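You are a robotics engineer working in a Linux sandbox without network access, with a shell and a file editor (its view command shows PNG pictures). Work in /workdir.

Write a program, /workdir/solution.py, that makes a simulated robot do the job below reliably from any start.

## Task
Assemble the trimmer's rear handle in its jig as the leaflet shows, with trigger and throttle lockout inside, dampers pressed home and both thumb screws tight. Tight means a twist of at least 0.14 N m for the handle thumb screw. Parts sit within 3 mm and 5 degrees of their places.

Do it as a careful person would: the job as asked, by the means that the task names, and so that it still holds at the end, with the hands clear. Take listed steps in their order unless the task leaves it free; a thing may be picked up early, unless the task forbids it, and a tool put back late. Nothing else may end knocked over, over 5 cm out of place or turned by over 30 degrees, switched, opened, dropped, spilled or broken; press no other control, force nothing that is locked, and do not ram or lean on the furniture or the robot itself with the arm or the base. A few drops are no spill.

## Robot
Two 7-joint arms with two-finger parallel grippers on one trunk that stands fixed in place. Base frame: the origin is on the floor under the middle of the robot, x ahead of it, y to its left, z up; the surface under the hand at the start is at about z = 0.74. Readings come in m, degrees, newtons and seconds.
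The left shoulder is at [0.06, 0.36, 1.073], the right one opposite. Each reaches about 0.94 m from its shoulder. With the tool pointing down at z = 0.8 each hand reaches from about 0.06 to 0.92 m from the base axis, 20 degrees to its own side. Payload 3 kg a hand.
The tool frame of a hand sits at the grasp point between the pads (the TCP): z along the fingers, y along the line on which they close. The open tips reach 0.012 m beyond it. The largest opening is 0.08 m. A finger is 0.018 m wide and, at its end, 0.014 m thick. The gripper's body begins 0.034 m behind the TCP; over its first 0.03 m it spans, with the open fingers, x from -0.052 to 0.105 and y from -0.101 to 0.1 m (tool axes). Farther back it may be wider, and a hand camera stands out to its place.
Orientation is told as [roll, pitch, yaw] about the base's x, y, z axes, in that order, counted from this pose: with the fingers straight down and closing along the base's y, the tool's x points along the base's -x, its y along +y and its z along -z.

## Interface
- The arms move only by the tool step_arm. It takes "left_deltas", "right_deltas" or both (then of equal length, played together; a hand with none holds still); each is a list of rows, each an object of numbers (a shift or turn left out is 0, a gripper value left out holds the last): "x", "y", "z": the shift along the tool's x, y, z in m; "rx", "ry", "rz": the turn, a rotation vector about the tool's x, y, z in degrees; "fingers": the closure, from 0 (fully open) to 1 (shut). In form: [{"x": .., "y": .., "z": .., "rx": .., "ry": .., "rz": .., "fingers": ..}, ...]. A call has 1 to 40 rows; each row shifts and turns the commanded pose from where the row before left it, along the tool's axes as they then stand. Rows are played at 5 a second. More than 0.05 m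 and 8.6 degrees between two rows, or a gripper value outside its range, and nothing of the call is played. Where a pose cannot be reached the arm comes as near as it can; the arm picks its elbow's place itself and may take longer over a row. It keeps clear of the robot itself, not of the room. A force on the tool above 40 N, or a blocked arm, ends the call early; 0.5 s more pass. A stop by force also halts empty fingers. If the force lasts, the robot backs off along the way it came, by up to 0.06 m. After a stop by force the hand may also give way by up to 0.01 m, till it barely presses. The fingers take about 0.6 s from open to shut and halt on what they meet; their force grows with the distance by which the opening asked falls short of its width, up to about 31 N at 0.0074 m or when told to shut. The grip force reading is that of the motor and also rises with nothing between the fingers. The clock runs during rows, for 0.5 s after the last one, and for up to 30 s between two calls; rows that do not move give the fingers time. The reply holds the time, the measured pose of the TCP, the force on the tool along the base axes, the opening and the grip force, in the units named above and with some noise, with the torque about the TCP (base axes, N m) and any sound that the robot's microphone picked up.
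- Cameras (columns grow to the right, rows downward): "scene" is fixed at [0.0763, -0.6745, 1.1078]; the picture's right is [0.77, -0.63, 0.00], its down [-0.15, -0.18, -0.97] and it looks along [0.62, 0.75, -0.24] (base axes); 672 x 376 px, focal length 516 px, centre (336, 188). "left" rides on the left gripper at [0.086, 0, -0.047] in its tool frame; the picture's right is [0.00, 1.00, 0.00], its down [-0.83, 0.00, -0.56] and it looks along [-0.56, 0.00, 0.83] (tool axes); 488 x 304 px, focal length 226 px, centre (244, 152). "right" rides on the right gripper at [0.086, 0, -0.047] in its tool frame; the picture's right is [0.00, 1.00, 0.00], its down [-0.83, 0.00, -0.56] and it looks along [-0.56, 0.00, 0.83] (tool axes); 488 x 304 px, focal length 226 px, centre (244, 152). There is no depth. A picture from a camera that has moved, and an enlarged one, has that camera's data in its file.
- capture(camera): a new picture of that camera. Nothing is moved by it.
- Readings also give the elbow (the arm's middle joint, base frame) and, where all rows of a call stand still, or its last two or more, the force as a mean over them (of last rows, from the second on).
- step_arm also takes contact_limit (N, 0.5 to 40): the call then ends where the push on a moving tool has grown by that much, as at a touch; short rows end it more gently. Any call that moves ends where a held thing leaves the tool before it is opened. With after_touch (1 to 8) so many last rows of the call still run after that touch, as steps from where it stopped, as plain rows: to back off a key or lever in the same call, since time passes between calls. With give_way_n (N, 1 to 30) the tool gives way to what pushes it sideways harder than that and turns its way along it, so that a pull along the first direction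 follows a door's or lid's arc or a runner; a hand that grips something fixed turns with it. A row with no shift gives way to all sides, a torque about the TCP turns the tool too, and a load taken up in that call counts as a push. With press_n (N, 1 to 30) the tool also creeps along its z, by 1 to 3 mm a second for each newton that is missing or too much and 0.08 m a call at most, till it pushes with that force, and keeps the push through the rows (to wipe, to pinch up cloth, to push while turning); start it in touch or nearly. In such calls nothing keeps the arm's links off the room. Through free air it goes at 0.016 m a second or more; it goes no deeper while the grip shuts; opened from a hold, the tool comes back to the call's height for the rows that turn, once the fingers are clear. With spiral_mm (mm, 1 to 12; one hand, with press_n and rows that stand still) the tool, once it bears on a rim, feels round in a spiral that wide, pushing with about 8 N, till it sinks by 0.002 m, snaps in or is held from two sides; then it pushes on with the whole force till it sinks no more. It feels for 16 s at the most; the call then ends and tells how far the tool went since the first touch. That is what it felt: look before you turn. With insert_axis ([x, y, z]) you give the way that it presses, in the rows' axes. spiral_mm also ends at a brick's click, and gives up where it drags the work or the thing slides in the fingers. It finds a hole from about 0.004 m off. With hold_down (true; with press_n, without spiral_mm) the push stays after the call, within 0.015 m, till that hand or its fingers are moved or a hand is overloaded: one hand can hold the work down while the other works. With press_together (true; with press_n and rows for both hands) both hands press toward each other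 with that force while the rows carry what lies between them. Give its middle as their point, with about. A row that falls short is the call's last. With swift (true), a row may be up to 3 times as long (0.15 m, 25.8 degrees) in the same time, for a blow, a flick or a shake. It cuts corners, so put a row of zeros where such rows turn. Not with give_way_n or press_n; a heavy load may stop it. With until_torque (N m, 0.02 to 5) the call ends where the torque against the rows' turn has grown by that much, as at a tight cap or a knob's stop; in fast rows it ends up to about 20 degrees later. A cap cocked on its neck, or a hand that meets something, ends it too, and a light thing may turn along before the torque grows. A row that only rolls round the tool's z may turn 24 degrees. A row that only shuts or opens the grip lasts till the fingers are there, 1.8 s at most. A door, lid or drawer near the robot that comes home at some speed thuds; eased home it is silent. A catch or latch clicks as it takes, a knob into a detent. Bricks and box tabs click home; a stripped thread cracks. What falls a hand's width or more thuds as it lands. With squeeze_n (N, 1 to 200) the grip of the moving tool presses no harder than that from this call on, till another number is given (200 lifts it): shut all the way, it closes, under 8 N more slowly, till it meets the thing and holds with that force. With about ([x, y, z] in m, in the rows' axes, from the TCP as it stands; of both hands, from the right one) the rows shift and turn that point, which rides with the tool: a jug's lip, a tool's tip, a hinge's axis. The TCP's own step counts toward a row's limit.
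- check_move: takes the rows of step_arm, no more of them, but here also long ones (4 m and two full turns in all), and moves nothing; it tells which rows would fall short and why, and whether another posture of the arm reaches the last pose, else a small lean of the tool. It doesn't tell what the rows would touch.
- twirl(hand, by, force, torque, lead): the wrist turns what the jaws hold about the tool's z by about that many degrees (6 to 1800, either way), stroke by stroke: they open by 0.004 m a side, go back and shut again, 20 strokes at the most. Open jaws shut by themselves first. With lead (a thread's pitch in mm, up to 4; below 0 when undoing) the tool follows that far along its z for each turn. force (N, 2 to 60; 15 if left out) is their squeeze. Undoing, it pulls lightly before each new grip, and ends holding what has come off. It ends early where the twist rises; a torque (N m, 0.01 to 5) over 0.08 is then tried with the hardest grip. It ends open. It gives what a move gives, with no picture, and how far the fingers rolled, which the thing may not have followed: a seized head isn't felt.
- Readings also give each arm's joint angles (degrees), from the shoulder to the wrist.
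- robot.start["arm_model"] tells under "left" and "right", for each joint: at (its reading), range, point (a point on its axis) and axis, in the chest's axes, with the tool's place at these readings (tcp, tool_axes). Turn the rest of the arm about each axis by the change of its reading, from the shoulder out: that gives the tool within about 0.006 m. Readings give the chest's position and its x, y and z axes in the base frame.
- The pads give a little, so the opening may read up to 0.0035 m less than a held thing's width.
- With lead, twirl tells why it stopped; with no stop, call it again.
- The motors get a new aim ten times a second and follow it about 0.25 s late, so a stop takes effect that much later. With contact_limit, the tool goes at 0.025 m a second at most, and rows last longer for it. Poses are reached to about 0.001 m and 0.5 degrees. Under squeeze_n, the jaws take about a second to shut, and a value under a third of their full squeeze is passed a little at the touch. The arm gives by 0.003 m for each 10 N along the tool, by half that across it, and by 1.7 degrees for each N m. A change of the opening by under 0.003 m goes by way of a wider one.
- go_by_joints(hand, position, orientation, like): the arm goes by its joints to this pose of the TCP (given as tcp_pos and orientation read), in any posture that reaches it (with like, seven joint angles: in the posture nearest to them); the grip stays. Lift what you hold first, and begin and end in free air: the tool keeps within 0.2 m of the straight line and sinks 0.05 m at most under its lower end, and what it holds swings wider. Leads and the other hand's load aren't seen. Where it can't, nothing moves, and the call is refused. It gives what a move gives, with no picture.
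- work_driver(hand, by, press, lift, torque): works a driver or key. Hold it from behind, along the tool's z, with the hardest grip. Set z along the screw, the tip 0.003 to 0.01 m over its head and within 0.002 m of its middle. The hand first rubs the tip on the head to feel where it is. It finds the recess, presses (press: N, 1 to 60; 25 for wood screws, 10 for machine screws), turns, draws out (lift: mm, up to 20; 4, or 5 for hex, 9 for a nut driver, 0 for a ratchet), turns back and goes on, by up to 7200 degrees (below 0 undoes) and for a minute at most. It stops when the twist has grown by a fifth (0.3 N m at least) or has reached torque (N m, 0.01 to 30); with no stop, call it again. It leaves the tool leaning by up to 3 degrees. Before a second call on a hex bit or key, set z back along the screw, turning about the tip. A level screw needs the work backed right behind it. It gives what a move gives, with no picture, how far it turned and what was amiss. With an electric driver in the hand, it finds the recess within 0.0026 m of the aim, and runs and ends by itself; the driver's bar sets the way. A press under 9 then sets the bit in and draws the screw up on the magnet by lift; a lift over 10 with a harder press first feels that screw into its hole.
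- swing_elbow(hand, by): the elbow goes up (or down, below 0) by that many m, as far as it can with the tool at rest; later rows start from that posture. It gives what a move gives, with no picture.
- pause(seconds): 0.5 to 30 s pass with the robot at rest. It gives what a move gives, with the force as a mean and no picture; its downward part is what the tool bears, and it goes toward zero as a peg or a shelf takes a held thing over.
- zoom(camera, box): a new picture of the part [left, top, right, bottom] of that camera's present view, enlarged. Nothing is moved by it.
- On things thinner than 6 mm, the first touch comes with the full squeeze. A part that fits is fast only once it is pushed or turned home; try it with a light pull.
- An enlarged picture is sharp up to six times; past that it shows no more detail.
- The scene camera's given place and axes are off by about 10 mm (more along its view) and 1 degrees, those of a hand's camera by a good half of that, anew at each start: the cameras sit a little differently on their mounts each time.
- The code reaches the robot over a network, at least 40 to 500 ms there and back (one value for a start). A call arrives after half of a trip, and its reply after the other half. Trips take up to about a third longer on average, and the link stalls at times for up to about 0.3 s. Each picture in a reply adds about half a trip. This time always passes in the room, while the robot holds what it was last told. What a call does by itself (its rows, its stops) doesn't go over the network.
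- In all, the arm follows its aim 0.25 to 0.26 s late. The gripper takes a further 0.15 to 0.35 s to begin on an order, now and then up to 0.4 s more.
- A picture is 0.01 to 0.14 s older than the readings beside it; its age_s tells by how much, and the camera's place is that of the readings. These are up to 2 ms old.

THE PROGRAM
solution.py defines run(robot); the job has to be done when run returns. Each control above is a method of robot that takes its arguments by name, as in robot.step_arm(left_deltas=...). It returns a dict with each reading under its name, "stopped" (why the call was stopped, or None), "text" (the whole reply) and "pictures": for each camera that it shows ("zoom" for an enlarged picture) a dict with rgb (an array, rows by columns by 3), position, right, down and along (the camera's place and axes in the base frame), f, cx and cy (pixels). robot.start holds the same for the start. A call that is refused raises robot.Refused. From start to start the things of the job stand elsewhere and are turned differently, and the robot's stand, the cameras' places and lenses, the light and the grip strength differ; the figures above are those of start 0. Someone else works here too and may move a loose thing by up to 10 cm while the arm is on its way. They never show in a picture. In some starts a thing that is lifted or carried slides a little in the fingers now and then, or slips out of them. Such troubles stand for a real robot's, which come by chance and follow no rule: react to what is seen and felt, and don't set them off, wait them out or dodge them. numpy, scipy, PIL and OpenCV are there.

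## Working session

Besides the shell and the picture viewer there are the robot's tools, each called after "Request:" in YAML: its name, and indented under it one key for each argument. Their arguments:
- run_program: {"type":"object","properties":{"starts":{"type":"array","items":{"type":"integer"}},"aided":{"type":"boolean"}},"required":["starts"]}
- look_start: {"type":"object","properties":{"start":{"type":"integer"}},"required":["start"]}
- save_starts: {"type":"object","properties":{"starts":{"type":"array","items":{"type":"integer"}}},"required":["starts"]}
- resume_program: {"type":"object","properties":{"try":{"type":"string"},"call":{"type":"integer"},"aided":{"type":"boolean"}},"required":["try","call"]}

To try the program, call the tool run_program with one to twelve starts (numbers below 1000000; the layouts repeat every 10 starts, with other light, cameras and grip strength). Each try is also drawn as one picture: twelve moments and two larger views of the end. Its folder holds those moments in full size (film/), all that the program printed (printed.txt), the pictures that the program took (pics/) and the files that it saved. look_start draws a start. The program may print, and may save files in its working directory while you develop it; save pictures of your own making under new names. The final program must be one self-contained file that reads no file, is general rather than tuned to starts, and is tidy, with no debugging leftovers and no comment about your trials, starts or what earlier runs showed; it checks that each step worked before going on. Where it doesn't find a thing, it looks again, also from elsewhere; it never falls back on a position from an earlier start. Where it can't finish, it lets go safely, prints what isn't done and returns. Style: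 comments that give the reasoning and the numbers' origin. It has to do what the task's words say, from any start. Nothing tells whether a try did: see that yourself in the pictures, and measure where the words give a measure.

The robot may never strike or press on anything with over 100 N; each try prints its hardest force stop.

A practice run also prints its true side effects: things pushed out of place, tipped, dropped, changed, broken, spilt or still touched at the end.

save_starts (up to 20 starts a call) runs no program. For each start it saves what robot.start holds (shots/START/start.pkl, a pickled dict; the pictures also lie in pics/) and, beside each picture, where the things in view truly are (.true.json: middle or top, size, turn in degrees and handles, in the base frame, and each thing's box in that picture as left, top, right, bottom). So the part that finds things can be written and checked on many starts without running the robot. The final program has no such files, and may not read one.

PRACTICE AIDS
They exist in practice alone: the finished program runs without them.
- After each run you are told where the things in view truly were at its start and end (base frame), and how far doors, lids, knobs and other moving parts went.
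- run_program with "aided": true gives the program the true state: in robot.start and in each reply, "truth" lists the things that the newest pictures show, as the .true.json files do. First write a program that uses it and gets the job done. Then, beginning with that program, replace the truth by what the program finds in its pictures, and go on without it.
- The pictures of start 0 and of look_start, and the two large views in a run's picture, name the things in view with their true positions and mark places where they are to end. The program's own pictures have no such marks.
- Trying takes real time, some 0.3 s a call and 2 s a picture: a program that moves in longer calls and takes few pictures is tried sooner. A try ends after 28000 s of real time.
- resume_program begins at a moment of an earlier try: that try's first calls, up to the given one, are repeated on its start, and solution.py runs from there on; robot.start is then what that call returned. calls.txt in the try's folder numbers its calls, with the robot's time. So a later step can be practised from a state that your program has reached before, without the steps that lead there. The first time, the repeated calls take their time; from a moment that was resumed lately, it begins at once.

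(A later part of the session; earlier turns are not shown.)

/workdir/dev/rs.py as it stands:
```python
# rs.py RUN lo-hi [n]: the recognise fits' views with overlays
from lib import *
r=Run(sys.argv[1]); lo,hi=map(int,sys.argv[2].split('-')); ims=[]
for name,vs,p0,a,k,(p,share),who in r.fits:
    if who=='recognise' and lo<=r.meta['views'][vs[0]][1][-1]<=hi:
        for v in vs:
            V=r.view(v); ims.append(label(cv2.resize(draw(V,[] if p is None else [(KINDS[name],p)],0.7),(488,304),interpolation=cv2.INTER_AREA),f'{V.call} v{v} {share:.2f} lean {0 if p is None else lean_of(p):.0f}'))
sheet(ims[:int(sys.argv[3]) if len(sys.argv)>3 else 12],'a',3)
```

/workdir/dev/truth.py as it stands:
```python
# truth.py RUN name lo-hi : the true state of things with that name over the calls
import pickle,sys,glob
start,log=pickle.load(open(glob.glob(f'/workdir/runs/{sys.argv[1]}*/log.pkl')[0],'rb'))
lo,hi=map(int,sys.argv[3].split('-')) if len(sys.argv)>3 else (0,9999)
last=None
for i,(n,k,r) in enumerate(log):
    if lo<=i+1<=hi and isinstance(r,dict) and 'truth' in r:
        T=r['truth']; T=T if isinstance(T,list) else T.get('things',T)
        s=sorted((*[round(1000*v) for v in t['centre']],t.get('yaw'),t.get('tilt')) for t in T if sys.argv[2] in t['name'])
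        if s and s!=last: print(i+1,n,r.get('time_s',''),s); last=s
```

```bash
cd /workdir/dev; for s in 30 34 36; do echo == $s; grep -E "DROPPED|located|settled|^ *[0-9]+ plan|TROUBLE|shut|stray|gap" ../runs/034_start$s/notes.txt | cut -c1-170; done
```

```text
== 30
 78 plan upper shell left direct cost 4.98 pitch -12.00 -12.00 yaw 23.00 grip [-51.24 21.47 14.68] 36
 81 plan upper shell left direct cost 3.78 pitch -12.00 -12.00 yaw 23.00 grip [-51.24 21.47 14.68] 36
 87   shut 35.30 39.50 [-1.3, 0.3, 0.5]
 95   gap 0.50 [-0.68 -0.28 -0.5]
101 plan thumb screw right direct cost 6.51 pitch 30.00 30.00 yaw 180.00 grip [-3.21 0 33.14] 22
104 plan thumb screw right direct cost 5.65 pitch 30.00 30.00 yaw 180.00 grip [-3.21 0 33.14] 22
113   shut 21.00 39.70 [-0.3, 0.6, 0.4]
116 DROPPED thumb screw way
117 TROUBLE the part has slipped out of the fingers
127   stray [837.5 -135 757.49] 0.80
127   stray [955 -200 771.49] 0.65
127   stray [955 -180 771.49] 0.60
127   stray [955 -160 771.49] 0.58
133   located thumb screw 0.61 [836.25 -137.5 764.74] lean 88.00 yaw -16.00
133   settled thumb screw False [836.25 -137.5 764.74] 88.00 -4.75
133 plan thumb screw right via [ 686. -155.] lean 94 cost 3.74 pitch -12.00 -6.00 yaw -0.00 grip [-8.37 0 27.52] 22.00
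141   shut 20.50 40.30 [-0.6, -0.6, -0.1]
160   stray [702.5 -167.5 745.49] 0.85
160   stray [950 -150 771.49] 0.43
160   stray [955 -130 764.49] 0.42
160   stray [955 -62.5 771.49] 0.41
166   located thumb screw 0.85 [702.72 -169.52 751.99] lean 69.02 yaw -48.17
166   settled thumb screw False [702.72 -169.52 752.69] 70.00 -17.50
166 plan thumb screw right direct cost 9.34 pitch -30.00 40.00 yaw -179.13 grip [-3.53 -0.05 33.21] 22.00
173   shut 20.70 40.50 [0.2, -0.5, 0.8]
183   gap 2.49 0.00 [-0.5 -0.58 -2.49]
201 plan thumb screw right direct cost 4.14 pitch 24.00 24.00 yaw 165.00 grip [-2.42 0.65 33.2] 22
203 plan thumb screw right direct cost 3.22 pitch 24.00 24.00 yaw 165.00 grip [-2.42 0.65 33.2] 22
210   shut 20.70 40.50 [-0.8, 0.0, 0.6]
213 DROPPED thumb screw way
214 TROUBLE the part has slipped out of the fingers
224   stray [955 -207.5 771.49] 0.62
224   stray [955 -187.5 771.49] 0.54
224   stray [955 -167.5 771.49] 0.51
224   stray [955 -147.5 771.49] 0.49
230   located thumb screw 0.29 [961.75 -198.25 767.99] lean 107.99 yaw -83.36
236   located thumb screw 0.19 [970.75 -179.5 776.99] lean 29.25 yaw -158.12
242   located thumb screw 0.17 [967.75 -179.5 787.24] lean 14.35 yaw -122.12
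248   located thumb screw 0.20 [972.5 -160 773.49] lean 124.67 yaw 103.07
254   located thumb screw 0.08 [859.8 -209.15 763.99] lean 150.75 yaw 41.91
291   stray [955 -127.5 771.49] 0.58
291   stray [830 -182.5 753.49] 0.53
291   stray [955 -52.5 771.49] 0.52
291   stray [955 -205 771.49] 0.49
297   located thumb screw 0.40 [968 -114 759.24] lean 42.65 yaw -174.87
304   located thumb screw 0.55 [838.5 -178.25 745.24] lean 177.17 yaw 0.03
304   settled thumb screw False [838.5 -178.25 745.24] 177.17 -24.25
304 plan thumb screw right via [ 675. -166.] lean 101 cost 16.59 pitch 48.00 -30.00 yaw -119.97 grip [1.92 3.67 3.38] 4.80
308 TROUBLE the fingers met something over the thumb screw
319   stray [955 -205 771.49] 0.68
319   stray [955 -185 771.49] 0.62
319   stray [952.5 -165 771.49] 0.61
319   stray [955 -65 771.49] 0.60
325   located thumb screw 0.30 [961.75 -198.25 767.74] lean 107.99 yaw -83.36
331   located thumb screw 0.21 [970.75 -179.5 776.99] lean 27.27 yaw -158.12
337   located thumb screw 0.25 [953.25 -178.5 760.74] lean 78.01 yaw 92.81
343   located thumb screw 0.21 [960.5 -78 762.99] lean 97.00 yaw -81.00
349   located thumb screw 0.56 [838.5 -178.25 744.24] lean 180.00 yaw -0.00
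349   settled thumb screw False [838.5 -178.25 744.24] 180.00 32.75
349 plan thumb screw right via [ 675. -166.] lean 102 cost 17.55 pitch 42.00 -36.00 yaw -150.00 grip [4.93 2.84 0.68] 4.80
353 TROUBLE the fingers met something over the thumb screw
364   stray [955 -202.5 771.49] 0.68
364   stray [952.5 -182.5 771.49] 0.61
364   stray [952.5 -162.5 771.49] 0.59
364   stray [955 -65 771.49] 0.59
370   located thumb screw 0.29 [962 -198.5 767.74] lean 105.99 yaw -83.35
376   located thumb screw 0.20 [964.5 -183.5 781.99] lean 62.02 yaw -91.68
382   located thumb screw 0.25 [953.25 -177.25 760.74] lean 78.01 yaw 92.81
388   located thumb screw 0.20 [960 -77.5 762.49] lean 98.99 yaw -82.98
394   located thumb screw 0.57 [838.5 -178.25 744.24] lean 180.00 yaw -0.00
394   settled thumb screw False [838.5 -178.25 744.24] 180.00 32.75
394 plan thumb screw right via [ 671. -180.] lean 96 cost 19.72 pitch -42.00 42.00 yaw -75.00 grip [1.47 -5.49 0.68] 4.80
397 TROUBLE the fingers met something over the thumb screw
408   stray [955 -202.5 771.49] 0.68
408   stray [955 -182.5 771.49] 0.61
408   stray [955 -65 771.49] 0.59
408   stray [955 -162.5 771.49] 0.59
414   located thumb screw 0.30 [961.75 -198.25 767.99] lean 105.99 yaw -83.35
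420   located thumb screw 0.20 [970.5 -179.5 777.24] lean 29.57 yaw -142.73
426   located thumb screw 0.20 [961.25 -78 761.99] lean 98.98 yaw -77.05
432   located thumb screw 0.23 [953.25 -171 760.74] lean 76.01 yaw 92.81
438   located thumb screw 0.59 [838.5 -178.25 745.74] lean 178.00 yaw 0.00
438   settled thumb screw False [838.5 -178.25 745.74] 178.00 -23.75
438 plan thumb screw right via [ 842. -174.] lean 178 cost 16.03 pitch 15.00 15.00 yaw -149.98 grip [-1.91 -0.65 -13.05] 0
459   stray [955 -205 771.49] 0.68
459   stray [955 -185 771.49] 0.61
459   stray [952.5 -165 771.49] 0.60
459   stray [955 -65 771.49] 0.59
465   located thumb screw 0.30 [961.75 -198.25 768.24] lean 105.99 yaw -83.35
471   located thumb screw 0.21 [970.5 -179.5 777.24] lean 27.27 yaw -158.18
477   located thumb screw 0.25 [953.25 -166 760.49] lean 80.01 yaw 92.81
483   located thumb screw 0.20 [960 -77.75 762.24] lean 98.99 yaw -82.98
489   located thumb screw 0.57 [839 -177.25 744.99] lean 177.17 yaw 0.03
489   settled thumb screw False [839 -177.25 744.99] 177.17 -24.50
489 plan thumb screw right via [ 675. -166.] lean 96 cost 19.40 pitch 54.00 -30.00 yaw -135.00 grip [4.29 4.97 -2.69] 4.80
492 TROUBLE the fingers met something over the thumb screw
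503   stray [955 -205 771.49] 0.68
503   stray [955 -185 771.49] 0.62
503   stray [952.5 -165 771.49] 0.60
503   stray [955 -62.5 771.49] 0.59
509   located thumb screw 0.30 [961.5 -198.25 767.49] lean 107.99 yaw -83.36
515   located thumb screw 0.22 [970.5 -179.5 777.74] lean 27.27 yaw -158.18
521   located thumb screw 0.26 [953.25 -178.25 760.74] lean 78.01 yaw 92.81
527   located thumb screw 0.20 [962.25 -78 761.24] lean 96.95 yaw -75.06
533   located thumb screw 0.60 [839 -177.25 745.24] lean 177.17 yaw 0.03
533   settled thumb screw False [839 -177.25 745.24] 177.17 -24.25
533 plan thumb screw right via [ 677. -167.] lean 114 cost 19.77 pitch 30.00 -36.00 yaw -135.00 grip [1.78 2.11 2.24] 4.80
537 TROUBLE the fingers met something over the thumb screw
== 34
 77 plan upper shell left via [703. 296.] lean 0 cost 9.76 pitch -0.00 0.00 yaw 84.00 grip [76 -23 13.8] 50
 79 plan upper shell left via [703. 296.] lean 0 cost 8.98 pitch 0.00 0.00 yaw 84.00 grip [76 -23 13.8] 50
 86   shut 51.00 26.50 [0.5, 0.9, -1.0]
 99 plan upper shell left direct cost 1.57 pitch 0.00 0.00 yaw -0.00 grip [-20 -50 13.8] 24
101 plan upper shell left direct cost 0.74 pitch -0.00 0.00 yaw -0.00 grip [-20 -50 13.8] 24
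109   shut 23.70 27.00 [0.0, -0.3, -0.2]
125   gap 0.08 [-0.92 0.7 -0.08]
131 plan thumb screw right direct cost 0.80 pitch -0.00 0.00 yaw 45.00 grip [0 0 32] 22
134 plan thumb screw right direct cost 0.19 pitch 0.00 0.00 yaw 45.00 grip [0 0 32] 22
140   shut 21.20 26.60 [-0.3, 0.8, 0.5]
143 DROPPED thumb screw way
144 TROUBLE the part has slipped out of the fingers
154   stray [822.5 -237.5 749.29] 0.62
154   stray [555 -200 771.29] 0.47
154   stray [997.5 -225 771.29] 0.44
154   stray [995 -205 771.29] 0.43
160   located thumb screw 0.72 [825 -230 744.29] lean 180.00 yaw -0.00
160   settled thumb screw False [825 -230 744.29] 180.00 33.00
160 plan thumb screw right via [ 722. -230.] lean 102 cost 15.75 pitch 48.00 -30.00 yaw -120.00 grip [2.04 3.54 3.32] 4.80
164 TROUBLE the fingers met something over the thumb screw
176   stray [825 -237.5 745.29] 0.59
176   stray [997.5 -220 771.29] 0.45
176   stray [995 -200 771.29] 0.43
176   stray [997.5 -240 771.29] 0.41
183   located thumb screw 0.71 [825.5 -230.5 745.29] lean 180.00 yaw -0.00
183   settled thumb screw False [825.5 -230.5 745.29] 180.00 34.00
183 plan thumb screw right via [ 714. -335.] lean 102 cost 16.57 pitch -36.00 42.00 yaw -45.00 grip [0.83 -0.83 5.38] 4.80
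187 TROUBLE the fingers met something over the thumb screw
198   stray [825 -237.5 745.29] 0.59
198   stray [997.5 -222.5 771.29] 0.45
198   stray [995 -202.5 771.29] 0.44
198   stray [745 -187.5 745.29] 0.42
204   located thumb screw 0.71 [825.5 -230.25 745.04] lean 180.00 yaw -0.00
204   settled thumb screw False [825.5 -230.25 745.04] 180.00 33.75
204 plan thumb screw right via [ 714. -335.] lean 102 cost 16.64 pitch -36.00 42.00 yaw -75.00 grip [0.3 -1.14 5.38] 4.80
210 TROUBLE the fingers met something over the thumb screw
221   stray [825 -237.5 745.29] 0.57
221   stray [997.5 -217.5 771.29] 0.44
221   stray [995 -197.5 771.29] 0.42
221   stray [997.5 -237.5 771.29] 0.42
227   located thumb screw 0.70 [825 -230 745.29] lean 178.00 yaw 0.00
227   settled thumb screw False [825 -230 745.29] 178.00 -24.00
227 plan thumb screw right via [ 831. -231.] lean 178 cost 12.96 pitch -0.00 -0.00 yaw -0.00 grip [0 0.42 -11.99] 0
247   stray [825 -237.5 749.29] 0.58
247   stray [997.5 -222.5 771.29] 0.45
247   stray [995 -200 771.29] 0.43
247   stray [742.5 -187.5 745.29] 0.40
254   located thumb screw 0.72 [826.25 -230 744.29] lean 180.00 yaw -0.00
254   settled thumb screw False [826.25 -230 744.29] 180.00 33.00
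254 plan thumb screw right via [ 722. -230.] lean 102 cost 16.60 pitch 48.00 -30.00 yaw -150.00 grip [1.29 0.74 5.66] 4.80
258 TROUBLE the fingers met something over the thumb screw
269   stray [825 -237.5 749.29] 0.57
269   stray [997.5 -220 771.29] 0.44
269   stray [995 -200 771.29] 0.43
269   stray [742.5 -187.5 745.29] 0.41
275   located thumb screw 0.70 [826.25 -230 745.29] lean 180.00 yaw -0.00
275   settled thumb screw False [826.25 -230 745.29] 180.00 34.00
275 plan thumb screw right via [ 714. -335.] lean 102 cost 18.35 pitch -36.00 42.00 yaw -15.00 grip [-0 0 0.2] 4.80
279 TROUBLE the fingers met something over the thumb screw
290   stray [825 -237.5 745.29] 0.58
290   stray [997.5 -220 771.29] 0.44
290   stray [995 -200 771.29] 0.44
290   stray [997.5 -240 771.29] 0.40
296   located thumb screw 0.71 [826 -230.5 745.04] lean 180.00 yaw -0.00
296   settled thumb screw False [826 -230.5 745.04] 180.00 33.75
296 plan thumb screw right via [ 714. -335.] lean 102 cost 18.98 pitch -30.00 48.00 yaw 15.00 grip [2.66 0.71 2.24] 4.80
300 TROUBLE the fingers met something over the thumb screw
312   stray [825 -237.5 745.29] 0.58
312   stray [997.5 -220 771.29] 0.44
312   stray [995 -200 771.29] 0.43
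312   stray [745 -187.5 745.29] 0.40
318   located thumb screw 0.72 [826 -230.5 745.04] lean 180.00 yaw -0.00
318   settled thumb screw False [826 -230.5 745.04] 180.00 33.75
318 plan thumb screw right via [ 825. -225.] lean 180 cost 13.20 pitch 0.00 0.00 yaw -0.00 grip [0 0 -12] 0
336   stray [825 -237.5 749.29] 0.61
336   stray [997.5 -212.5 771.29] 0.44
336   stray [997.5 -232.5 771.29] 0.42
336   stray [995 -192.5 771.29] 0.39
342   located thumb screw 0.70 [825.75 -229.25 745.04] lean 180.00 yaw -0.00
342   settled thumb screw False [825.75 -229.25 745.04] 180.00 33.75
342 plan thumb screw right via [ 722. -230.] lean 108 cost 18.54 pitch 36.00 -36.00 yaw 90.00 grip [0 -3.23 2.55] 4.80
352   shut 3.60 27.20 [0.4, 0.1, -0.5]
371   stray [747.5 -230 745.29] 0.81
371   stray [997.5 -232.5 771.29] 0.42
371   stray [992.5 -202.5 771.29] 0.42
371   stray [997.5 -182.5 764.29] 0.41
377   located thumb screw 0.83 [747.33 -227.56 751.54] lean 87.00 yaw -0.00
377   settled thumb screw False [747.33 -227.56 751.09] 90.00 -17.75
377 plan thumb screw right via [ 736. -205.] lean 90 cost 1.56 pitch -0.00 -0.00 yaw -0.00 grip [-5.5 0 29] 22.00
386   shut 20.90 26.80 [-0.1, -0.3, 0.0]
407   stray [750 -230 745.29] 0.83
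407   stray [997.5 -235 771.29] 0.43
407   stray [997.5 -182.5 764.29] 0.42
407   stray [995 -215 771.29] 0.42
414   located thumb screw 0.82 [751.68 -229.59 752.54] lean 87.04 yaw -59.96
414   settled thumb screw False [751.68 -229.59 751.09] 90.00 -16.75
414 plan thumb screw right direct cost 15.23 pitch 42.00 -48.00 yaw -0.63 grip [-4.09 0.04 32.68] 22.00
425   shut 20.60 27.20 [0.8, -0.9, 0.3]
434   gap 3.53 0.00 [-0.82 -0.07 -3.53]
453 plan thumb screw right direct cost 0.99 pitch 6.00 6.00 yaw 30.00 grip [0.48 0.28 32.51] 22
456 plan thumb screw right direct cost 0.37 pitch 6.00 6.00 yaw 30.00 grip [0.48 0.28 32.51] 22
463   shut 21.30 27.30 [-0.8, -0.2, -1.2]
466 DROPPED thumb screw way
467 TROUBLE the part has slipped out of the fingers
479   stray [745 2.5 761.29] 0.72
479   stray [740 -95 757.29] 0.40
479   stray [557.5 -85 771.29] 0.38
479   stray [557.5 -105 771.29] 0.38
487   located thumb screw 0.47 [742.5 10.5 757.29] lean 180.00 yaw -0.00
493   located thumb screw 0.47 [742 10.25 756.29] lean 178.00 yaw -0.00
502   located thumb screw 0.15 [739.75 -95 750.79] lean 132.87 yaw -87.12
508   located thumb screw 0.09 [545.75 -82.25 783.29] lean 31.06 yaw 39.03
514   located thumb screw 0.07 [545.25 -109.5 786.54] lean 34.46 yaw -56.58
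521   located thumb screw 0.08 [738.93 -85.12 752.54] lean 121.98 yaw -88.44
558   stray [985 -105 771.29] 0.52
558   stray [747.5 5 761.29] 0.50
558   stray [867.5 410 753.29] 0.43
558   stray [997.5 -192.5 771.29] 0.41
566   located thumb screw 0.36 [996.5 -116.75 768.79] lean 40.00 yaw -149.95
== 36
 68 plan upper shell left direct cost 5.73 pitch -6.00 -6.00 yaw -0.00 grip [-60.65 -50 14.31] 24
 70 plan upper shell left direct cost 4.86 pitch -6.00 -6.00 yaw -0.00 grip [-60.65 -50 14.31] 24
 76   shut 23.80 30.00 [0.4, -0.5, 0.3]
 84   gap 0.19 [-0.03 -0.1 -0.19]
 91 plan thumb screw right direct cost 0.80 pitch 0.00 0.00 yaw 30.00 grip [0 0 32] 22
 97 plan thumb screw right direct cost 0.19 pitch 0.00 0.00 yaw 30.00 grip [0 0 32] 22
103   shut 21.10 29.90 [0.6, 0.7, -0.3]
106 DROPPED thumb screw way
107 TROUBLE the part has slipped out of the fingers
117   stray [747.5 -190 770.39] 0.67
117   stray [997.5 -242.5 771.39] 0.46
117   stray [755 -210 800.39] 0.44
117   stray [555 -272.5 771.39] 0.42
123   located thumb screw 0.63 [746.25 -188.75 762.89] lean 88.00 yaw -133.00
123   settled thumb screw False [746.25 -188.75 763.19] 90.00 -6.50
123 plan thumb screw right via [ 715. -355.] lean 90 cost 7.12 pitch 0.00 0.00 yaw -179.97 grip [-8.5 -0.01 7] 4.80
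128   shut 3.00 30.10 [-1.0, 0.0, -0.1]
147   stray [697.5 -330 745.39] 0.77
147   stray [997.5 -242.5 771.39] 0.43
147   stray [997.5 -310 771.39] 0.43
147   stray [545 -267.5 771.39] 0.30
153   located thumb screw 0.87 [698.12 -330.34 752.14] lean 89.04 yaw 120.04
153   settled thumb screw False [698.12 -330.34 751.19] 90.00 -17.25
153 plan thumb screw right via [ 685. -305.] lean 90 cost 1.67 pitch 0.00 0.00 yaw -0.63 grip [-5.5 0.06 29] 22.00
159   shut 20.60 30.10 [0.4, 0.1, -0.7]
178   stray [700 -330 745.39] 0.80
178   stray [995 -242.5 771.39] 0.43
178   stray [995 -307.5 771.39] 0.41
178   stray [545 -327.5 771.39] 0.27
184   located thumb screw 0.89 [699.34 -330.76 751.39] lean 89.02 yaw -57.98
184   settled thumb screw False [699.34 -330.76 751.19] 90.00 -18.00
184 plan thumb screw right direct cost 18.93 pitch 42.00 -48.00 yaw -0.42 grip [-13.08 0.1 35.4] 22.00
191   shut 20.00 29.80 [0.2, -0.3, -0.7]
199   gap 12.91 0.00 [0.37 0.32 -12.91]
206   gap 3.41 1.24 [1.17 -0.68 -3.41]
224 plan thumb screw right direct cost 0.80 pitch -0.00 0.00 yaw 45.00 grip [0 0 32] 22
226 plan thumb screw right direct cost 0.19 pitch 0.00 0.00 yaw 45.00 grip [0 0 32] 22
233   shut 20.70 30.20 [0.8, 0.8, -0.1]
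236 DROPPED thumb screw way
237 TROUBLE the part has slipped out of the fingers
247   stray [715 -92.5 776.39] 0.40
247   stray [545 -122.5 771.39] 0.37
247   stray [722.5 -72.5 765.39] 0.36
247   stray [745 -80 757.39] 0.35
253   located thumb screw 0.19 [713.75 -87.5 776.39] lean 21.09 yaw 120.81
259   located thumb screw 0.12 [530 -133.5 760.64] lean 80.00 yaw -85.26
265   located thumb screw 0.15 [718.25 -59.5 778.64] lean 25.07 yaw 179.09
271   located thumb screw 0.25 [741.5 -80.75 776.14] lean 100.00 yaw 113.72
277   located thumb screw 0.15 [691.49 -112.04 760.64] lean 95.00 yaw -90.00
310   stray [827.5 317.5 745.39] 0.46
310   stray [715 -95 770.39] 0.39
310   stray [635 317.5 745.39] 0.37
310   stray [847.5 312.5 745.39] 0.35
317   located thumb screw 0.23 [832.75 323.25 751.89] lean 101.00 yaw 180.00
324   located thumb screw 0.21 [714.5 -86.75 778.64] lean 20.48 yaw 63.45
333   located thumb screw 0.25 [633.25 324.25 758.14] lean 100.94 yaw 176.89
339   located thumb screw 0.17 [859.75 327.75 757.39] lean 103.92 yaw 5.81
371   stray [715 -87.5 776.39] 0.55
371   stray [837.5 317.5 745.39] 0.47
371   stray [635 317.5 745.39] 0.42
371   stray [807.5 317.5 745.39] 0.41
378   located thumb screw 0.20 [838.25 323.75 754.89] lean 90.21 yaw -0.27
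384   located thumb screw 0.22 [816.5 322.75 751.14] lean 104.99 yaw -178.04
```

```bash
cd /workdir/dev; cat ../src/e_plan.py; sed -n 1,128p ../src/b_parts.py
```

```text
# ---------------------------------------------------------------- planning

PLAYS = (4.0, 3.0, 2.0, 1.0)  # room between each open finger and the part: as much of it as there is space for


class Heights:
    """How high things stand over each square millimetre of the bench."""
    CORNER, SHAPE = np.array([400, -750]), (750, 1400)

    def __init__(self, grid=None):
        self.grid = np.zeros(self.SHAPE, np.float32) if grid is None else grid.copy()

    def stamp(self, solid, pose):
        corners = carry(pose, solid.vertices)
        cells = np.round(16 * (corners[:, :2] - self.CORNER)).astype(np.int32)[:, ::-1]
        layer = np.zeros_like(self.grid)
        upward = [solid.faces[k] for k in np.flatnonzero(solid.normals @ pose[2, :3] > 1e-6)]
        for face in sorted(upward, key=lambda face: corners[face, 2].max()):
            cv2.fillPoly(layer, [cells[face]], float(corners[face, 2].max()), shift=4)
        np.maximum(self.grid, layer, out=self.grid)
        return self

    def at(self, points):
        cells = np.round(points[..., :2] - self.CORNER).astype(int).clip(0, np.array(self.SHAPE) - 1)
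        return self.grid[cells[..., 0], cells[..., 1]]

    def in_sight(self, points, eye):
        """Which points the eye sees over everything."""
        way = (eye - points) / (eye[2] - points[:, 2:])
        along = points[:, None] + np.arange(1.5, 30)[:, None] * way[:, None]
        return (along[..., 2] > self.at(along)).all(1)

    def clears(self, tools, opening, margin=0.8):
        """For each tool pose, whether the hand stays over everything."""
        points = underside(opening, margin) @ tools[..., :3, :3].swapaxes(-1, -2) + tools[..., None, :3, 3]
        return (points[..., 2] - self.at(points) > 0.75).all(-1)

    def widest(self, tool, width):
        """The opening that leaves the most play round a part of that width."""
        return next((width + 2 * play for play in PLAYS if self.clears(tool, width + 2 * play)), width + 2 * PLAYS[-1])


def leaflet_from(foot):
    """The heights of a leaflet whose foot is at that x (one, or one for each y); it leans away by 28 degrees."""
    x = Heights.CORNER[0] + np.arange(Heights.SHAPE[0], dtype=np.float32)[:, None]
    return TABLE + np.maximum(1.88 * (x - foot * np.ones(Heights.SHAPE[1], np.float32)), 0)


@functools.cache
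def underside(opening, margin):
    """Points on the hand's lower faces, in the tool's frame, widened by the margin (measured in pictures)."""
    def patch(x0, x1, y0, y1, z, spacing):
        xs, ys = (np.linspace(a - margin, b + margin, int(abs(b - a) / spacing) + 2) for a, b in ((x0, x1), (y0, y1)))
        return np.array([(x, y, z) for x in xs for y in ys])

    inner = opening / 2
    finger = np.vstack([patch(-5.5 + margin, 5.5 - margin, inner, inner + 14, 12, 3),  # its corners are rounded
                        patch(-9, 9, inner, inner + 14, 9.5, 3), patch(-10, 10, inner, inner + 24, -12, 6)])
    return np.vstack([finger, finger * (1, -1, 1), patch(-22, 22, -101, 101, -31, 11), patch(-52, -22, -30, 30, -41, 10),
                      patch(80, 97, -13, 13, -48, 9), patch(110, 110, -13, 13, -66, 9)])


def grip_costs(tools, widths, heights, arms, least=PLAYS[-1]):
    """For each arm, the cost of each tool pose at a part of that width; infinite where it can't be."""
    lean = np.degrees(np.arccos(-tools[:, 2, 2].clip(-1, 1)))
    costs = np.array([np.where(arm.reaches(tools) & (lean < 62), (np.maximum(arm.stretch(tools) - 685, 0) / 14) ** 2
                               + (lean / 21) ** 2 + np.maximum(np.abs(arm.twist(tools)) - 125, 0) / 25, np.inf)
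                      for arm in arms])
    for width in np.unique(widths):
        some = np.flatnonzero((widths == width) & np.isfinite(costs).any(0))
        for play, margin, cost in ((4, 5, 1.5), (4, 0.8, 1.5), (2, 0.8, 3), (2 * least, 0, 4), (least, 0, np.inf)):
            some = some[~heights.clears(tools[some], width + 2 * play, margin)]
            costs[:, some] += cost
    return costs


class Grips:
    """Ways to take a part: tool poses in the part's frame, with widths, styles and costs. Grips of one
    style differ only in the side from which they come."""

    def __init__(self, entries):
        self.tools, self.widths, self.styles, self.costs = map(np.array, zip(*entries))

    def costs_at(self, pose, heights, arms, least=PLAYS[-1]):
        return grip_costs(pose @ self.tools, self.widths, heights, arms, least)


@functools.cache
def upright_grips(kind):
    """Grips from above. The tool may lean about the line on which the fingers close, which adds up to
    80 mm to its reach."""
    entries, stand = [], frame(700, 0, TABLE)
    own = Heights().stamp(kind.solid, stand)
    for style, (pitch, tips) in enumerate(itertools.product(range(-12, 49, 6), kind.tips)):
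        for (x, y, direction, width, cost), flip in itertools.product(kind.grips, (-90, 90)):
            tool = hand(0, 0, 0, direction + flip, pitch)
            lift = tips - carry(tool, underside(0, 0)[underside(0, 0)[:, 2] > 0])[:, 2].min()
            depth = kind.solid.height - lift - carry(tool, (0, 0, 12))[2]  # how much of the pads' length holds
            tool = frame(*((x, y) - carry(tool, (0, 0, 12 - min(depth, 16) / 2))[:2]), lift) @ tool
            if depth > 3.8 and own.clears(stand @ tool, width + 2 * PLAYS[2], 0):
                entries.append((tool, width, style, cost + 0.3 * (pitch < 0) + (6 / depth) ** 2))
    return Grips(entries)


def pinch_lines(kind, pose):
    """The lines across which a part that lies or leans can be pinched: (point, direction, width, cost)."""
    middle = kind.solid.middle[2]
    grips, level = kind.grips, math.degrees(math.atan2(pose[2, 1], pose[2, 0])) + 90  # the direction that lies level
    if kind.round:
        grips = all_round(grips[0][3]) if abs(pose[2, 2]) > 0.99 else [(0, 0, level, grips[0][3], 0)]
    lines = [((x, y, middle), frame(yaw=direction)[:3, 0], width, min(cost, 3)) for x, y, direction, width, cost in grips]
    if kind is SCREW:
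        lines += [((0, 0, 7), direction, SHANK, 3) for _, direction, _, _ in lines]
    elif kind is not UPPER_SHELL:  # from its foot to its top
        lines += [((x, y, middle), (0, 0, 1), 2 * (kind.solid.height - middle), 1) for x, y, *_ in grips[:1 + kind.flat]]
    if kind.flat and abs(pose[2, 2]) < 0.8:  # a lever on its edge: at its peak, and from end to end if that is square enough
        peak = kind.points[np.argmax(kind.points[:, :2] @ pose[2, :2]), :2]
        lines.append(((*peak - 1.5 * pose[2, :2], middle), (0, 0, 1), kind.solid.height, 0))
        across = frame(yaw=level)[:3, 0]
        ends = kind.points[np.argsort(kind.points @ across)[[0, -1]], :2]
        width = (ends[1] - ends[0]) @ across[:2]
        if 0.92 * math.dist(*ends) < width < 70:
            lines.append(((*ends.mean(0), middle), across, width, 2))
    return [(carry(pose, point), pose[:3, :3] @ direction, width, cost) for point, direction, width, cost in lines]


@functools.cache
def outline(kind):
    """Points along all of a part's edges."""
    edges = kind.fallen.solid.vertices[kind.fallen.solid.edges[:, :2]]
    return np.unique(np.linspace(edges[:, 0], edges[:, 1], 9).reshape(-1, 3).round(1), axis=0)


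def toppled_grips(kind, pose, twisted):
    """Grips on a part that lies or leans, or that stands where no upright grip reaches it: tool poses, the
    part's poses in the tool's frame, widths, costs. The fingers always close level, and turn a part that
    is askew between them until it is square. If twisted, they may also turn one that lies about the vertical."""
    twists = range(-30, 31, 10) if (not kind.round if abs(pose[2, 2]) > 0.99 else twisted) else [0]
    # Each pad must have 3.5 mm of a flat side. A round part shoots away unless it is pinched at its widest.
    reach, slack = (10, 0.8) if kind.round else (8.5, 2.4)
    entries = []
    for point, direction, width, cost in pinch_lines(kind, pose):
        askew, heading = math.degrees(math.asin(np.clip(direction[2], -1, 1))), math.degrees(math.atan2(*direction[1::-1]))
        if abs(askew) > 36:
            continue
        line = frame(*point, heading)
        squared = line @ frame(pitch=askew) @ inv(line) @ pose
        for side, pitch, depth, aside in itertools.product((-90, 90), range(-42, 61, 6), (-5, -2, 2, 5.5, 8.5, 11, 14, 18), (0, -4, 4)):
            tool = hand(0, 0, 0, side, pitch) @ frame(aside, 0, -depth)
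            held = inv(line @ tool) @ squared
            x, y, z = carry(held, outline(kind)).T
            between = (np.abs(x) < 9.5) & (z < 12) & (np.abs(y) < width / 2 + 20)
            touched = y[between & (np.abs(x) < 7.5) & (z < reach) & (z > -12)]
            # Nothing wider may lie between the fingers, and nothing reach the palm.
            if (len(touched) and np.ptp(touched) > width - slack and np.abs(y[between]).max() < width / 2 + 1.5
                    and (z > np.where(np.abs(x) < 24, -29, -39))[(x > -54) & (x < 100)].all()):
                for twist in twists:
                    spread = 3 * round(abs(direction[2]) * 6) + 0.4 * abs(twist)  # it is so much wider while askew
                    entries.append((line @ frame(yaw=twist) @ tool, held, width + spread, cost + (askew / 12) ** 2
                                    + (twist / 10) ** 2 + (max(depth, 0) / 6) ** 2 + abs(aside) / 4))
    return [np.array(column) for column in zip(*entries)]


def righting(kind, picks, helds):
    """For each grip, how best to leave the part on the table: the cost, and the tool's pose over the
    origin. It falls upright by itself from a lean of 18 degrees, since even the spring only topples from
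    27 on, and a flat part from 35. Short of that, less lean is still a step forward. A lever on its edge
    may instead be held by its faces and rolled about that edge; it is past its balance at a lean of 58."""
    rolls, pitches = np.array([(0, pitch) for pitch in range(-42, 61, 6)]
                              + [(side * roll, 0) for side in (-1, 1) for roll in range(36, 44, 2) if kind.flat]).T
    tools = np.array([nudge((0, 0, 0, roll, 0, 0)) @ hand(0, 0, 0, 0, pitch) for roll, pitch in zip(rolls, pitches)])
    ups = np.einsum("tj,gjk->gtk", tools[:, 2], helds)  # the vertical in the part's frame, and its origin's height
    lean = np.degrees(np.arccos(ups[..., 2].clip(-1, 1)))
    low = (ups[..., :3] @ kind.points.T).min(2) + ups[..., 3]
    height = np.maximum(-low, 2 - (tools[:, 2, :3] @ underside(32, 0).T).min(1))
    costs = (height + low) + (pitches / 21) ** 2  # each millimetre that it would drop counts
    if kind.reversible:  # rather the same way up as it seems to have been
        lean, costs = np.minimum(lean, 180 - lean), costs + 4 * (lean > 90)
    if kind is SCREW:  # it is left lying
        lean = np.abs(lean - lean.clip(*SCREW_RESTS))
    share = lean / (35 if kind.flat else 18)
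    on_edge = (rolls != 0) & (np.abs(picks[:, 2, :1]) < 0.01) & (lean < 56)
    costs += np.where(on_edge, lean / 3, np.where((share < 1.4) & (rolls == 0), 4 * share ** 2, 30 + lean / 3 + np.abs(rolls)))
    return costs.min(1), [raised(tools[t], height[g, t]) for g, t in enumerate(costs.argmin(1))]


def presses(top):
    """Tool poses that set the shut fingertips, whose flat end measures 11 by 28 mm, on that point, and
    their costs. A leaning finger touches with its edge."""
    options = [(yaw, pitch, x, y) for yaw in range(0, 360, 15) for y in (0, -9, 9)
               for pitch, x in ((0, 0), (0, -3.5), (0, 3.5), (15, 5.5))]
    return (np.array([hand(*top, yaw, pitch) @ frame(x, y, -12) for yaw, pitch, x, y in options]),
            np.array([abs(x) / 2 + abs(y) / 6 for _, _, x, y in options]))


Transfer = collections.namedtuple("Transfer", "cost arm grip width goal held", defaults=[None] * 5)
NO_WAY = Transfer(np.inf)


def best_transfer(grips, arms, taking, goal, leaving, any_yaw=False):
    """The cheapest arm and grip, given their costs where the part is taken and where it is left."""
    last = np.tile(np.arange(len(grips.costs)), (len(arms), 1))
    if any_yaw:  # the part may be left by any grip of the same style
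        for style in np.unique(grips.styles):
            same = np.flatnonzero(grips.styles == style)
            last[:, same] = same[leaving[:, same].argmin(1)][:, None]
    total = taking + np.take_along_axis(leaving, last, 1) + grips.costs
    a, g = np.unravel_index(total.argmin(), total.shape)
    return Transfer(total[a, g], arms[a], grips.tools[g], grips.widths[g],
                    goal @ grips.tools[last[a, g]] @ inv(grips.tools[g]))


# ---------------------------------------------------------------- the handle and its parts
# All sizes were measured on the parts by triangulation with the hand cameras. The jig's frame has x
# along the handle toward its dampers, y toward the lockout, and z = 0 on the board. Each part's frame
# has its origin on its axis (or pivot) at its foot.

BOARD = 12.0  # the jig board's top over the table
FRONT = 215.0  # the bench reaches 224 mm from the jig's origin toward the robot
BLOCK = (44.0, 120.0, 26.0)  # the wooden screw block
TALLEST = 45.0  # of the other things within reach, the line head's housing is the tallest, at 42 mm
FLOOR = 4.0  # the lower shell's floor, on which the inner parts stand
WALL = 14.0  # the height of either shell
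OUTLINE = divided(rounded([(x, y, 16) for x, y in [
    (101, -62), (101, 26), (66, 62), (-25, 52), (-92, 24), (-112, -14), (-109, -62)]]))
WINDOW = divided(rounded([(x, y, 11.5) for x, y in [
    (48, -38), (54, -9), (36, 20), (-19, 16), (-70, -6), (-84, -22), (-83, -38)]]))
WALL_GAPS = [(-55, 20, 30, 70), (19, 44, 5, 25), (77, 89, 35, 55), (95, 105, -25, -13)]  # x and y ranges
INSERTS = [(65, -19), (-96, -34)]  # the brass nuts for the thumb screws; their tops are level with the wall
PINS = [(80, 4), (80, -43), (0, 29), (40, 38), (-56, 20), (20, -50), (-84.5, 4.5)]
PIN_TOP = 23.0
# The shell's two pockets and the jig's six stops: x, y, yaw, length, width and top.
BLOCKS = [(91.5, -19, 0, 18, 18, WALL), (75, 35.5, -45.8, 26, 18, WALL), (43, 64, 6, 24, 10, 11), (-76, 35, 23, 24, 10, 11),
          (-116, -29, 93, 24, 10, 11), (-68, -67, 0, 28, 10, 11), (60, -67, 0, 28, 10, 11), (106, 4.5, 90, 22, 10, 11)]


def in_gap(points):
    x, y = points[..., 0], points[..., 1]
    return np.any([(x > x0) & (x < x1) & (y > y0) & (y < y1) for x0, x1, y0, y1 in WALL_GAPS], 0)


def wall(outline):
    """Pieces of the 3 mm wall that runs inside an outline."""
    outer = divided(outline, 5)
    inner = inset(outer, 3)
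    pieces = np.stack([outer, np.roll(outer, -1, 0), np.roll(inner, -1, 0), inner], 1)
    return [prism(piece, 0, WALL) for piece in pieces[~in_gap(pieces.mean(1))]]


NUTS = Solid(*[prism(circle(6, x, y, 12), FLOOR, WALL) for x, y in INSERTS])
JIG = Solid(prism(box(-139.5, 130.5, -89, 89), -BOARD, 0), prism(OUTLINE, 0, FLOOR, window=WINDOW),
            *wall(OUTLINE), *wall(inset(WINDOW, -3)), *NUTS.bodies,
            *[prism(circle(2.7, x, y, 8), 0, PIN_TOP) for x, y in PINS],
            *[prism(circle(5, x, y, 8), 0, WALL) for x, y in PINS[-2:]],  # the upper shell's pins stand on posts
            *[carry(frame(x, y, 0, yaw), prism(box(-a / 2, a / 2, -b / 2, b / 2), 0, top)) for x, y, yaw, a, b, top in BLOCKS])


class Kind:
    """What is known of a sort of part.

    colour: its class in COLOURS.  entry: how far over its seat it first meets its pin or pocket.
    grips: (x, y, direction of closing, width, cost) of the places where the fingers may take it.
    tips: heights of the fingertips over its foot; the higher one clears the lower shell's wall.
    marks: further (solid, colour) that it is known by.  traits: "round" if its outline is the same
    at any yaw, "any yaw" if its yaw doesn't matter, "reversible" if it looks the same upside down,
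    "flat" if it is much wider than high.
    """

    def __init__(self, name, solid, colour, entry=0.0, grips=(), tips=(4.0, 11.5), marks=(), traits=()):
        self.name, self.solid, self.colour, self.entry = name, solid, colour, entry
        self.grips, self.tips, self.looks = grips, tips, [(solid, colour), *marks]
        self.round, self.any_yaw, self.reversible, self.flat = (
            trait in traits for trait in ("round", "any yaw", "reversible", "flat"))
        self.points = np.vstack([solid.vertices, (0, 0, 0)])  # with a screw's tip
        self.fallen = self  # what is looked for once it is lost

    def overturned(self, pose):
        """The pose upside down, with the same outline: the switch's button lies along y, the guide's rod along x."""
        middle = self.solid.middle
        return pose @ frame(*middle) @ np.diag([-1.0, 1, -1, 1] if middle[1] > 1 else [1.0, -1, -1, 1]) @ frame(*-middle)


def all_round(width):
    return [(0, 0, direction, width, 0) for direction in range(0, 180, 15)]


def disc(radius, x, y, z):
    return Solid(prism(circle(radius, x, y), z - 0.05, z))


def lever(corners):
    return Solid(prism(rounded(corners), 0, 19, 0.5), prism(circle(7.95), 0, 19, 0.5))


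LOWER_SHELL = Kind("lower shell", Solid(prism(OUTLINE, 0, WALL, window=WINDOW)), "grey",
                   marks=[(disc(6.2, x, y, WALL), "brass") for x, y in INSERTS])
DAMPER = Kind("damper", Solid(prism(circle(9), 0, 19, 1.4)), "blue", 17, all_round(18),
              traits=("round", "any yaw", "reversible"))
GUIDE = Kind("cable guide", Solid(prism(box(-6, 6, -6, 6), 0, 18, 0.3), rod(3.3, (0, 0, 8.9), 18.1, 0, 0.7)),
             "yellow", 11, [(0, 0, 90, 12, 0), (0, 0, 0, 12, 0), (6.05, 0, 0, 24.1, 8)], (4.0, 13.1), traits=("reversible",))
SWITCH = Kind("stop switch", Solid(prism(box(-9.9, 9.9, -6.5, 6.5), 0, 18, 0.3),
                                   prism(box(-4.8, 4.8, 5, 15.7), 2.6, 14.9, 0.8)),
              "red", 11, [(0, 0, 0, 20, 0), (0, 4.6, 90, 22.2, 6)], traits=("reversible",))
COIL, WIRE, PITCH, LEG, SPRING_TOP = 4.5, 0.65, 1.82, 6.0, 17.5  # the spring's upper leg leaves the coil on x, and runs along y
# Pinched from other directions than these four, the spring turns in the fingers until it is in one of them.
SPRING = Kind("return spring", Solid(prism(circle(5.2), 0.4, 17.8, 0.5)), "striped", 20,
              [(0, 0, direction, 10.5, direction < 90) for direction in (22.5, 67.5, 112.5, 157.5)],
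              traits=("round", "reversible"))
TRIGGER = Kind("trigger", lever([(-4.4, 8, 2), (-19, 2.1, 2), (-19.2, -25.8, 0), (-32.1, -36.7, 2),
                                 (-30.1, -44.9, 2), (-10.1, -41.1, 2), (0.9, -28.2, 2), (7.9, -1, 0)]),
               "yellow", 20, [(-21, -38.7, -49.8, 17.5, 1), (-6.5, -15, 0, 25, 0), (-12.7, -18.8, 56, 61.3, 12)],
               traits=("flat",))
LOCKOUT = Kind("throttle lockout", lever([(-7, 3.7, 0), (7, -3, 0), (17, 13, 0), (52, 23, 0), (64.9, 21.9, 0),
                                          (66, 13, 2), (74, 13.1, 2), (75, 47, 2), (40, 43.1, 2), (8.1, 25.3, 2)]),
               "red", 20, [(6.2, 9.8, -33.5, 15.3, 0), (33, 28.5, -68, 21, 1)], traits=("flat",))
UPPER_SHELL = Kind("upper shell", Solid(prism(OUTLINE, 0, WALL, 1.2, WINDOW)), "dark grey", 10,
                   [(x, -50, 90, 24, abs(x + 5) / 30) for x in (-60, -40, -20, 0, 25)]
                   + [(-97, -30, 3, 26.5, 3), (76, -23, -6, 50, 3), (-50, 22, 113, 36, 2)], (1.8,),
                   marks=[(disc(3.2, x, y, WALL), "hole") for x, y in INSERTS], traits=("flat",))
KNOB, SHANK = 24.0, 4.8  # the shank's length under the 10 mm high knob, and its thickness
SCREW = Kind("thumb screw", Solid(prism(circle(10.75), KNOB + 0.1, KNOB + 9.9, 0.3)), "dark grey", WALL, all_round(22),
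             (KNOB - 4, KNOB + 1), traits=("round", "any yaw"))
# The leans at which it can lie (on its tip and the knob's edge, or on the knob's side), each with the
# height of the knob's middle.
SCREW_RESTS = {70: 12.2, 90: 10.8}
# A screw that has fallen is looked for whole, with its collar and shank, but round the knob's middle.
FALLEN_SCREW = SCREW.fallen = Kind(SCREW.name, Solid(
    *SCREW.solid.bodies, prism(circle(5.3, sides=16), KNOB - 3, KNOB + 0.1), prism(circle(SHANK / 2, sides=12), 0, KNOB - 3),
    middle=SCREW.solid.middle), "knob", traits=("round",))
LID = Solid(prism(inset(OUTLINE, 3), WALL - 0.1, WALL, window=inset(WINDOW, -3)))  # the upper shell's flat top
LID_SPOTS = np.array([(x, y, WALL) for x, y in PINS])

# The leaflet's steps 2 to 9 (step 1, the lower shell, is in the jig): each part and its seat.
# A screw's seat is where it stands on its nut before it is turned.
STEPS = [(DAMPER, frame(80, 4, FLOOR)), (DAMPER, frame(80, -43, FLOOR)),
         (GUIDE, frame(91.55, -18.9, FLOOR)), (SWITCH, frame(75.9, 36.6, FLOOR, -45.8)),
         (SPRING, frame(0, 29, FLOOR)), (TRIGGER, frame(40, 38, FLOOR)), (LOCKOUT, frame(-56, 20, FLOOR)),
         (UPPER_SHELL, frame(0, 0, WALL))] + [(SCREW, frame(x, y, WALL)) for x, y in INSERTS]
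```

```bash
cd /workdir/dev; for s in 30 33 34; do echo == $s; grep -B2 -E "met something" ../runs/034_start$s/notes.txt | grep lower | cut -c1-170; done; ./py truth.py 034_start36 screw 232-256 | tail; ./py rs.py 034_start36 248-253
```

```text
== 30
308     lower [-1.51 -0.68 -4.7] [0.2, -0.1, -0.5] stopped in row 12 (right hand): the forc None
353     lower [-0.03 1.19 -7.14] [-0.2, -0.3, 0.6] stopped in row 9 (right hand): the force None
397     lower [1.13 0.26 -5.24] [0.8, 0.6, -0.9] stopped in row 10 (right hand): the forc None
492     lower [-0.4 -0.09 -8.13] [-0.8, -0.9, -0.1] stopped in row 7 (right hand): the force None
537     lower [-1.01 0.23 -5.42] [0.4, 0.7, -1.0] stopped in row 10 (right hand): the forc None
== 33
335     lower [-0.55 -1.24 -22.21] [-0.5, 0.1, 0.5] stopped in row 5 (right hand): the force None
== 34
164     lower [-1.74 2.14 -9.03] [0.3, 0.2, -0.1] stopped in row 9 (right hand): the force None
187     lower [-0.33 -1.03 -12.19] [0.4, 0.2, -0.1] stopped in row 9 (right hand): the force None
210     lower [-0 -0.09 -7.24] [0.8, 0.3, 0.2] stopped in row 13 (right hand): the forc None
258     lower [-0.04 -0.26 -6.17] [0.1, -0.2, -0.7] stopped in row 11 (right hand): the forc None
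279     lower [-0.05 0.6 -7.11] [0.3, -0.3, 1.2] stopped in row 8 (right hand): the force None
300     lower [-0.46 -1.49 -3.69] [-0.9, -0.5, 2.4] stopped in row 11 (right hand): the forc None
232 step_arm 566.3 [(639, -191, 757, -107.0, 0), (750, -220, 777, 3.0, 0), (850, -400, 753, -90.0, 0)]
235 step_arm 569.5 [(638, -191, 781, -107.0, 0), (750, -220, 777, 3.0, 0), (850, -400, 753, -90.0, 0)]
236 step_arm 574.1 [(715, -89, 797, -4.0, 0), (750, -220, 777, 3.0, 0), (850, -400, 753, -90.0, 0)]
254 step_arm 607.2 [(715, -89, 797, -4.0, 0), (750, -220, 777, 3.0, 0)]
256 step_arm 609.8 [(715, -89, 797, -4.0, 0), (750, -220, 777, 3.0, 0), (850, -400, 753, -90.0, 0)]
```

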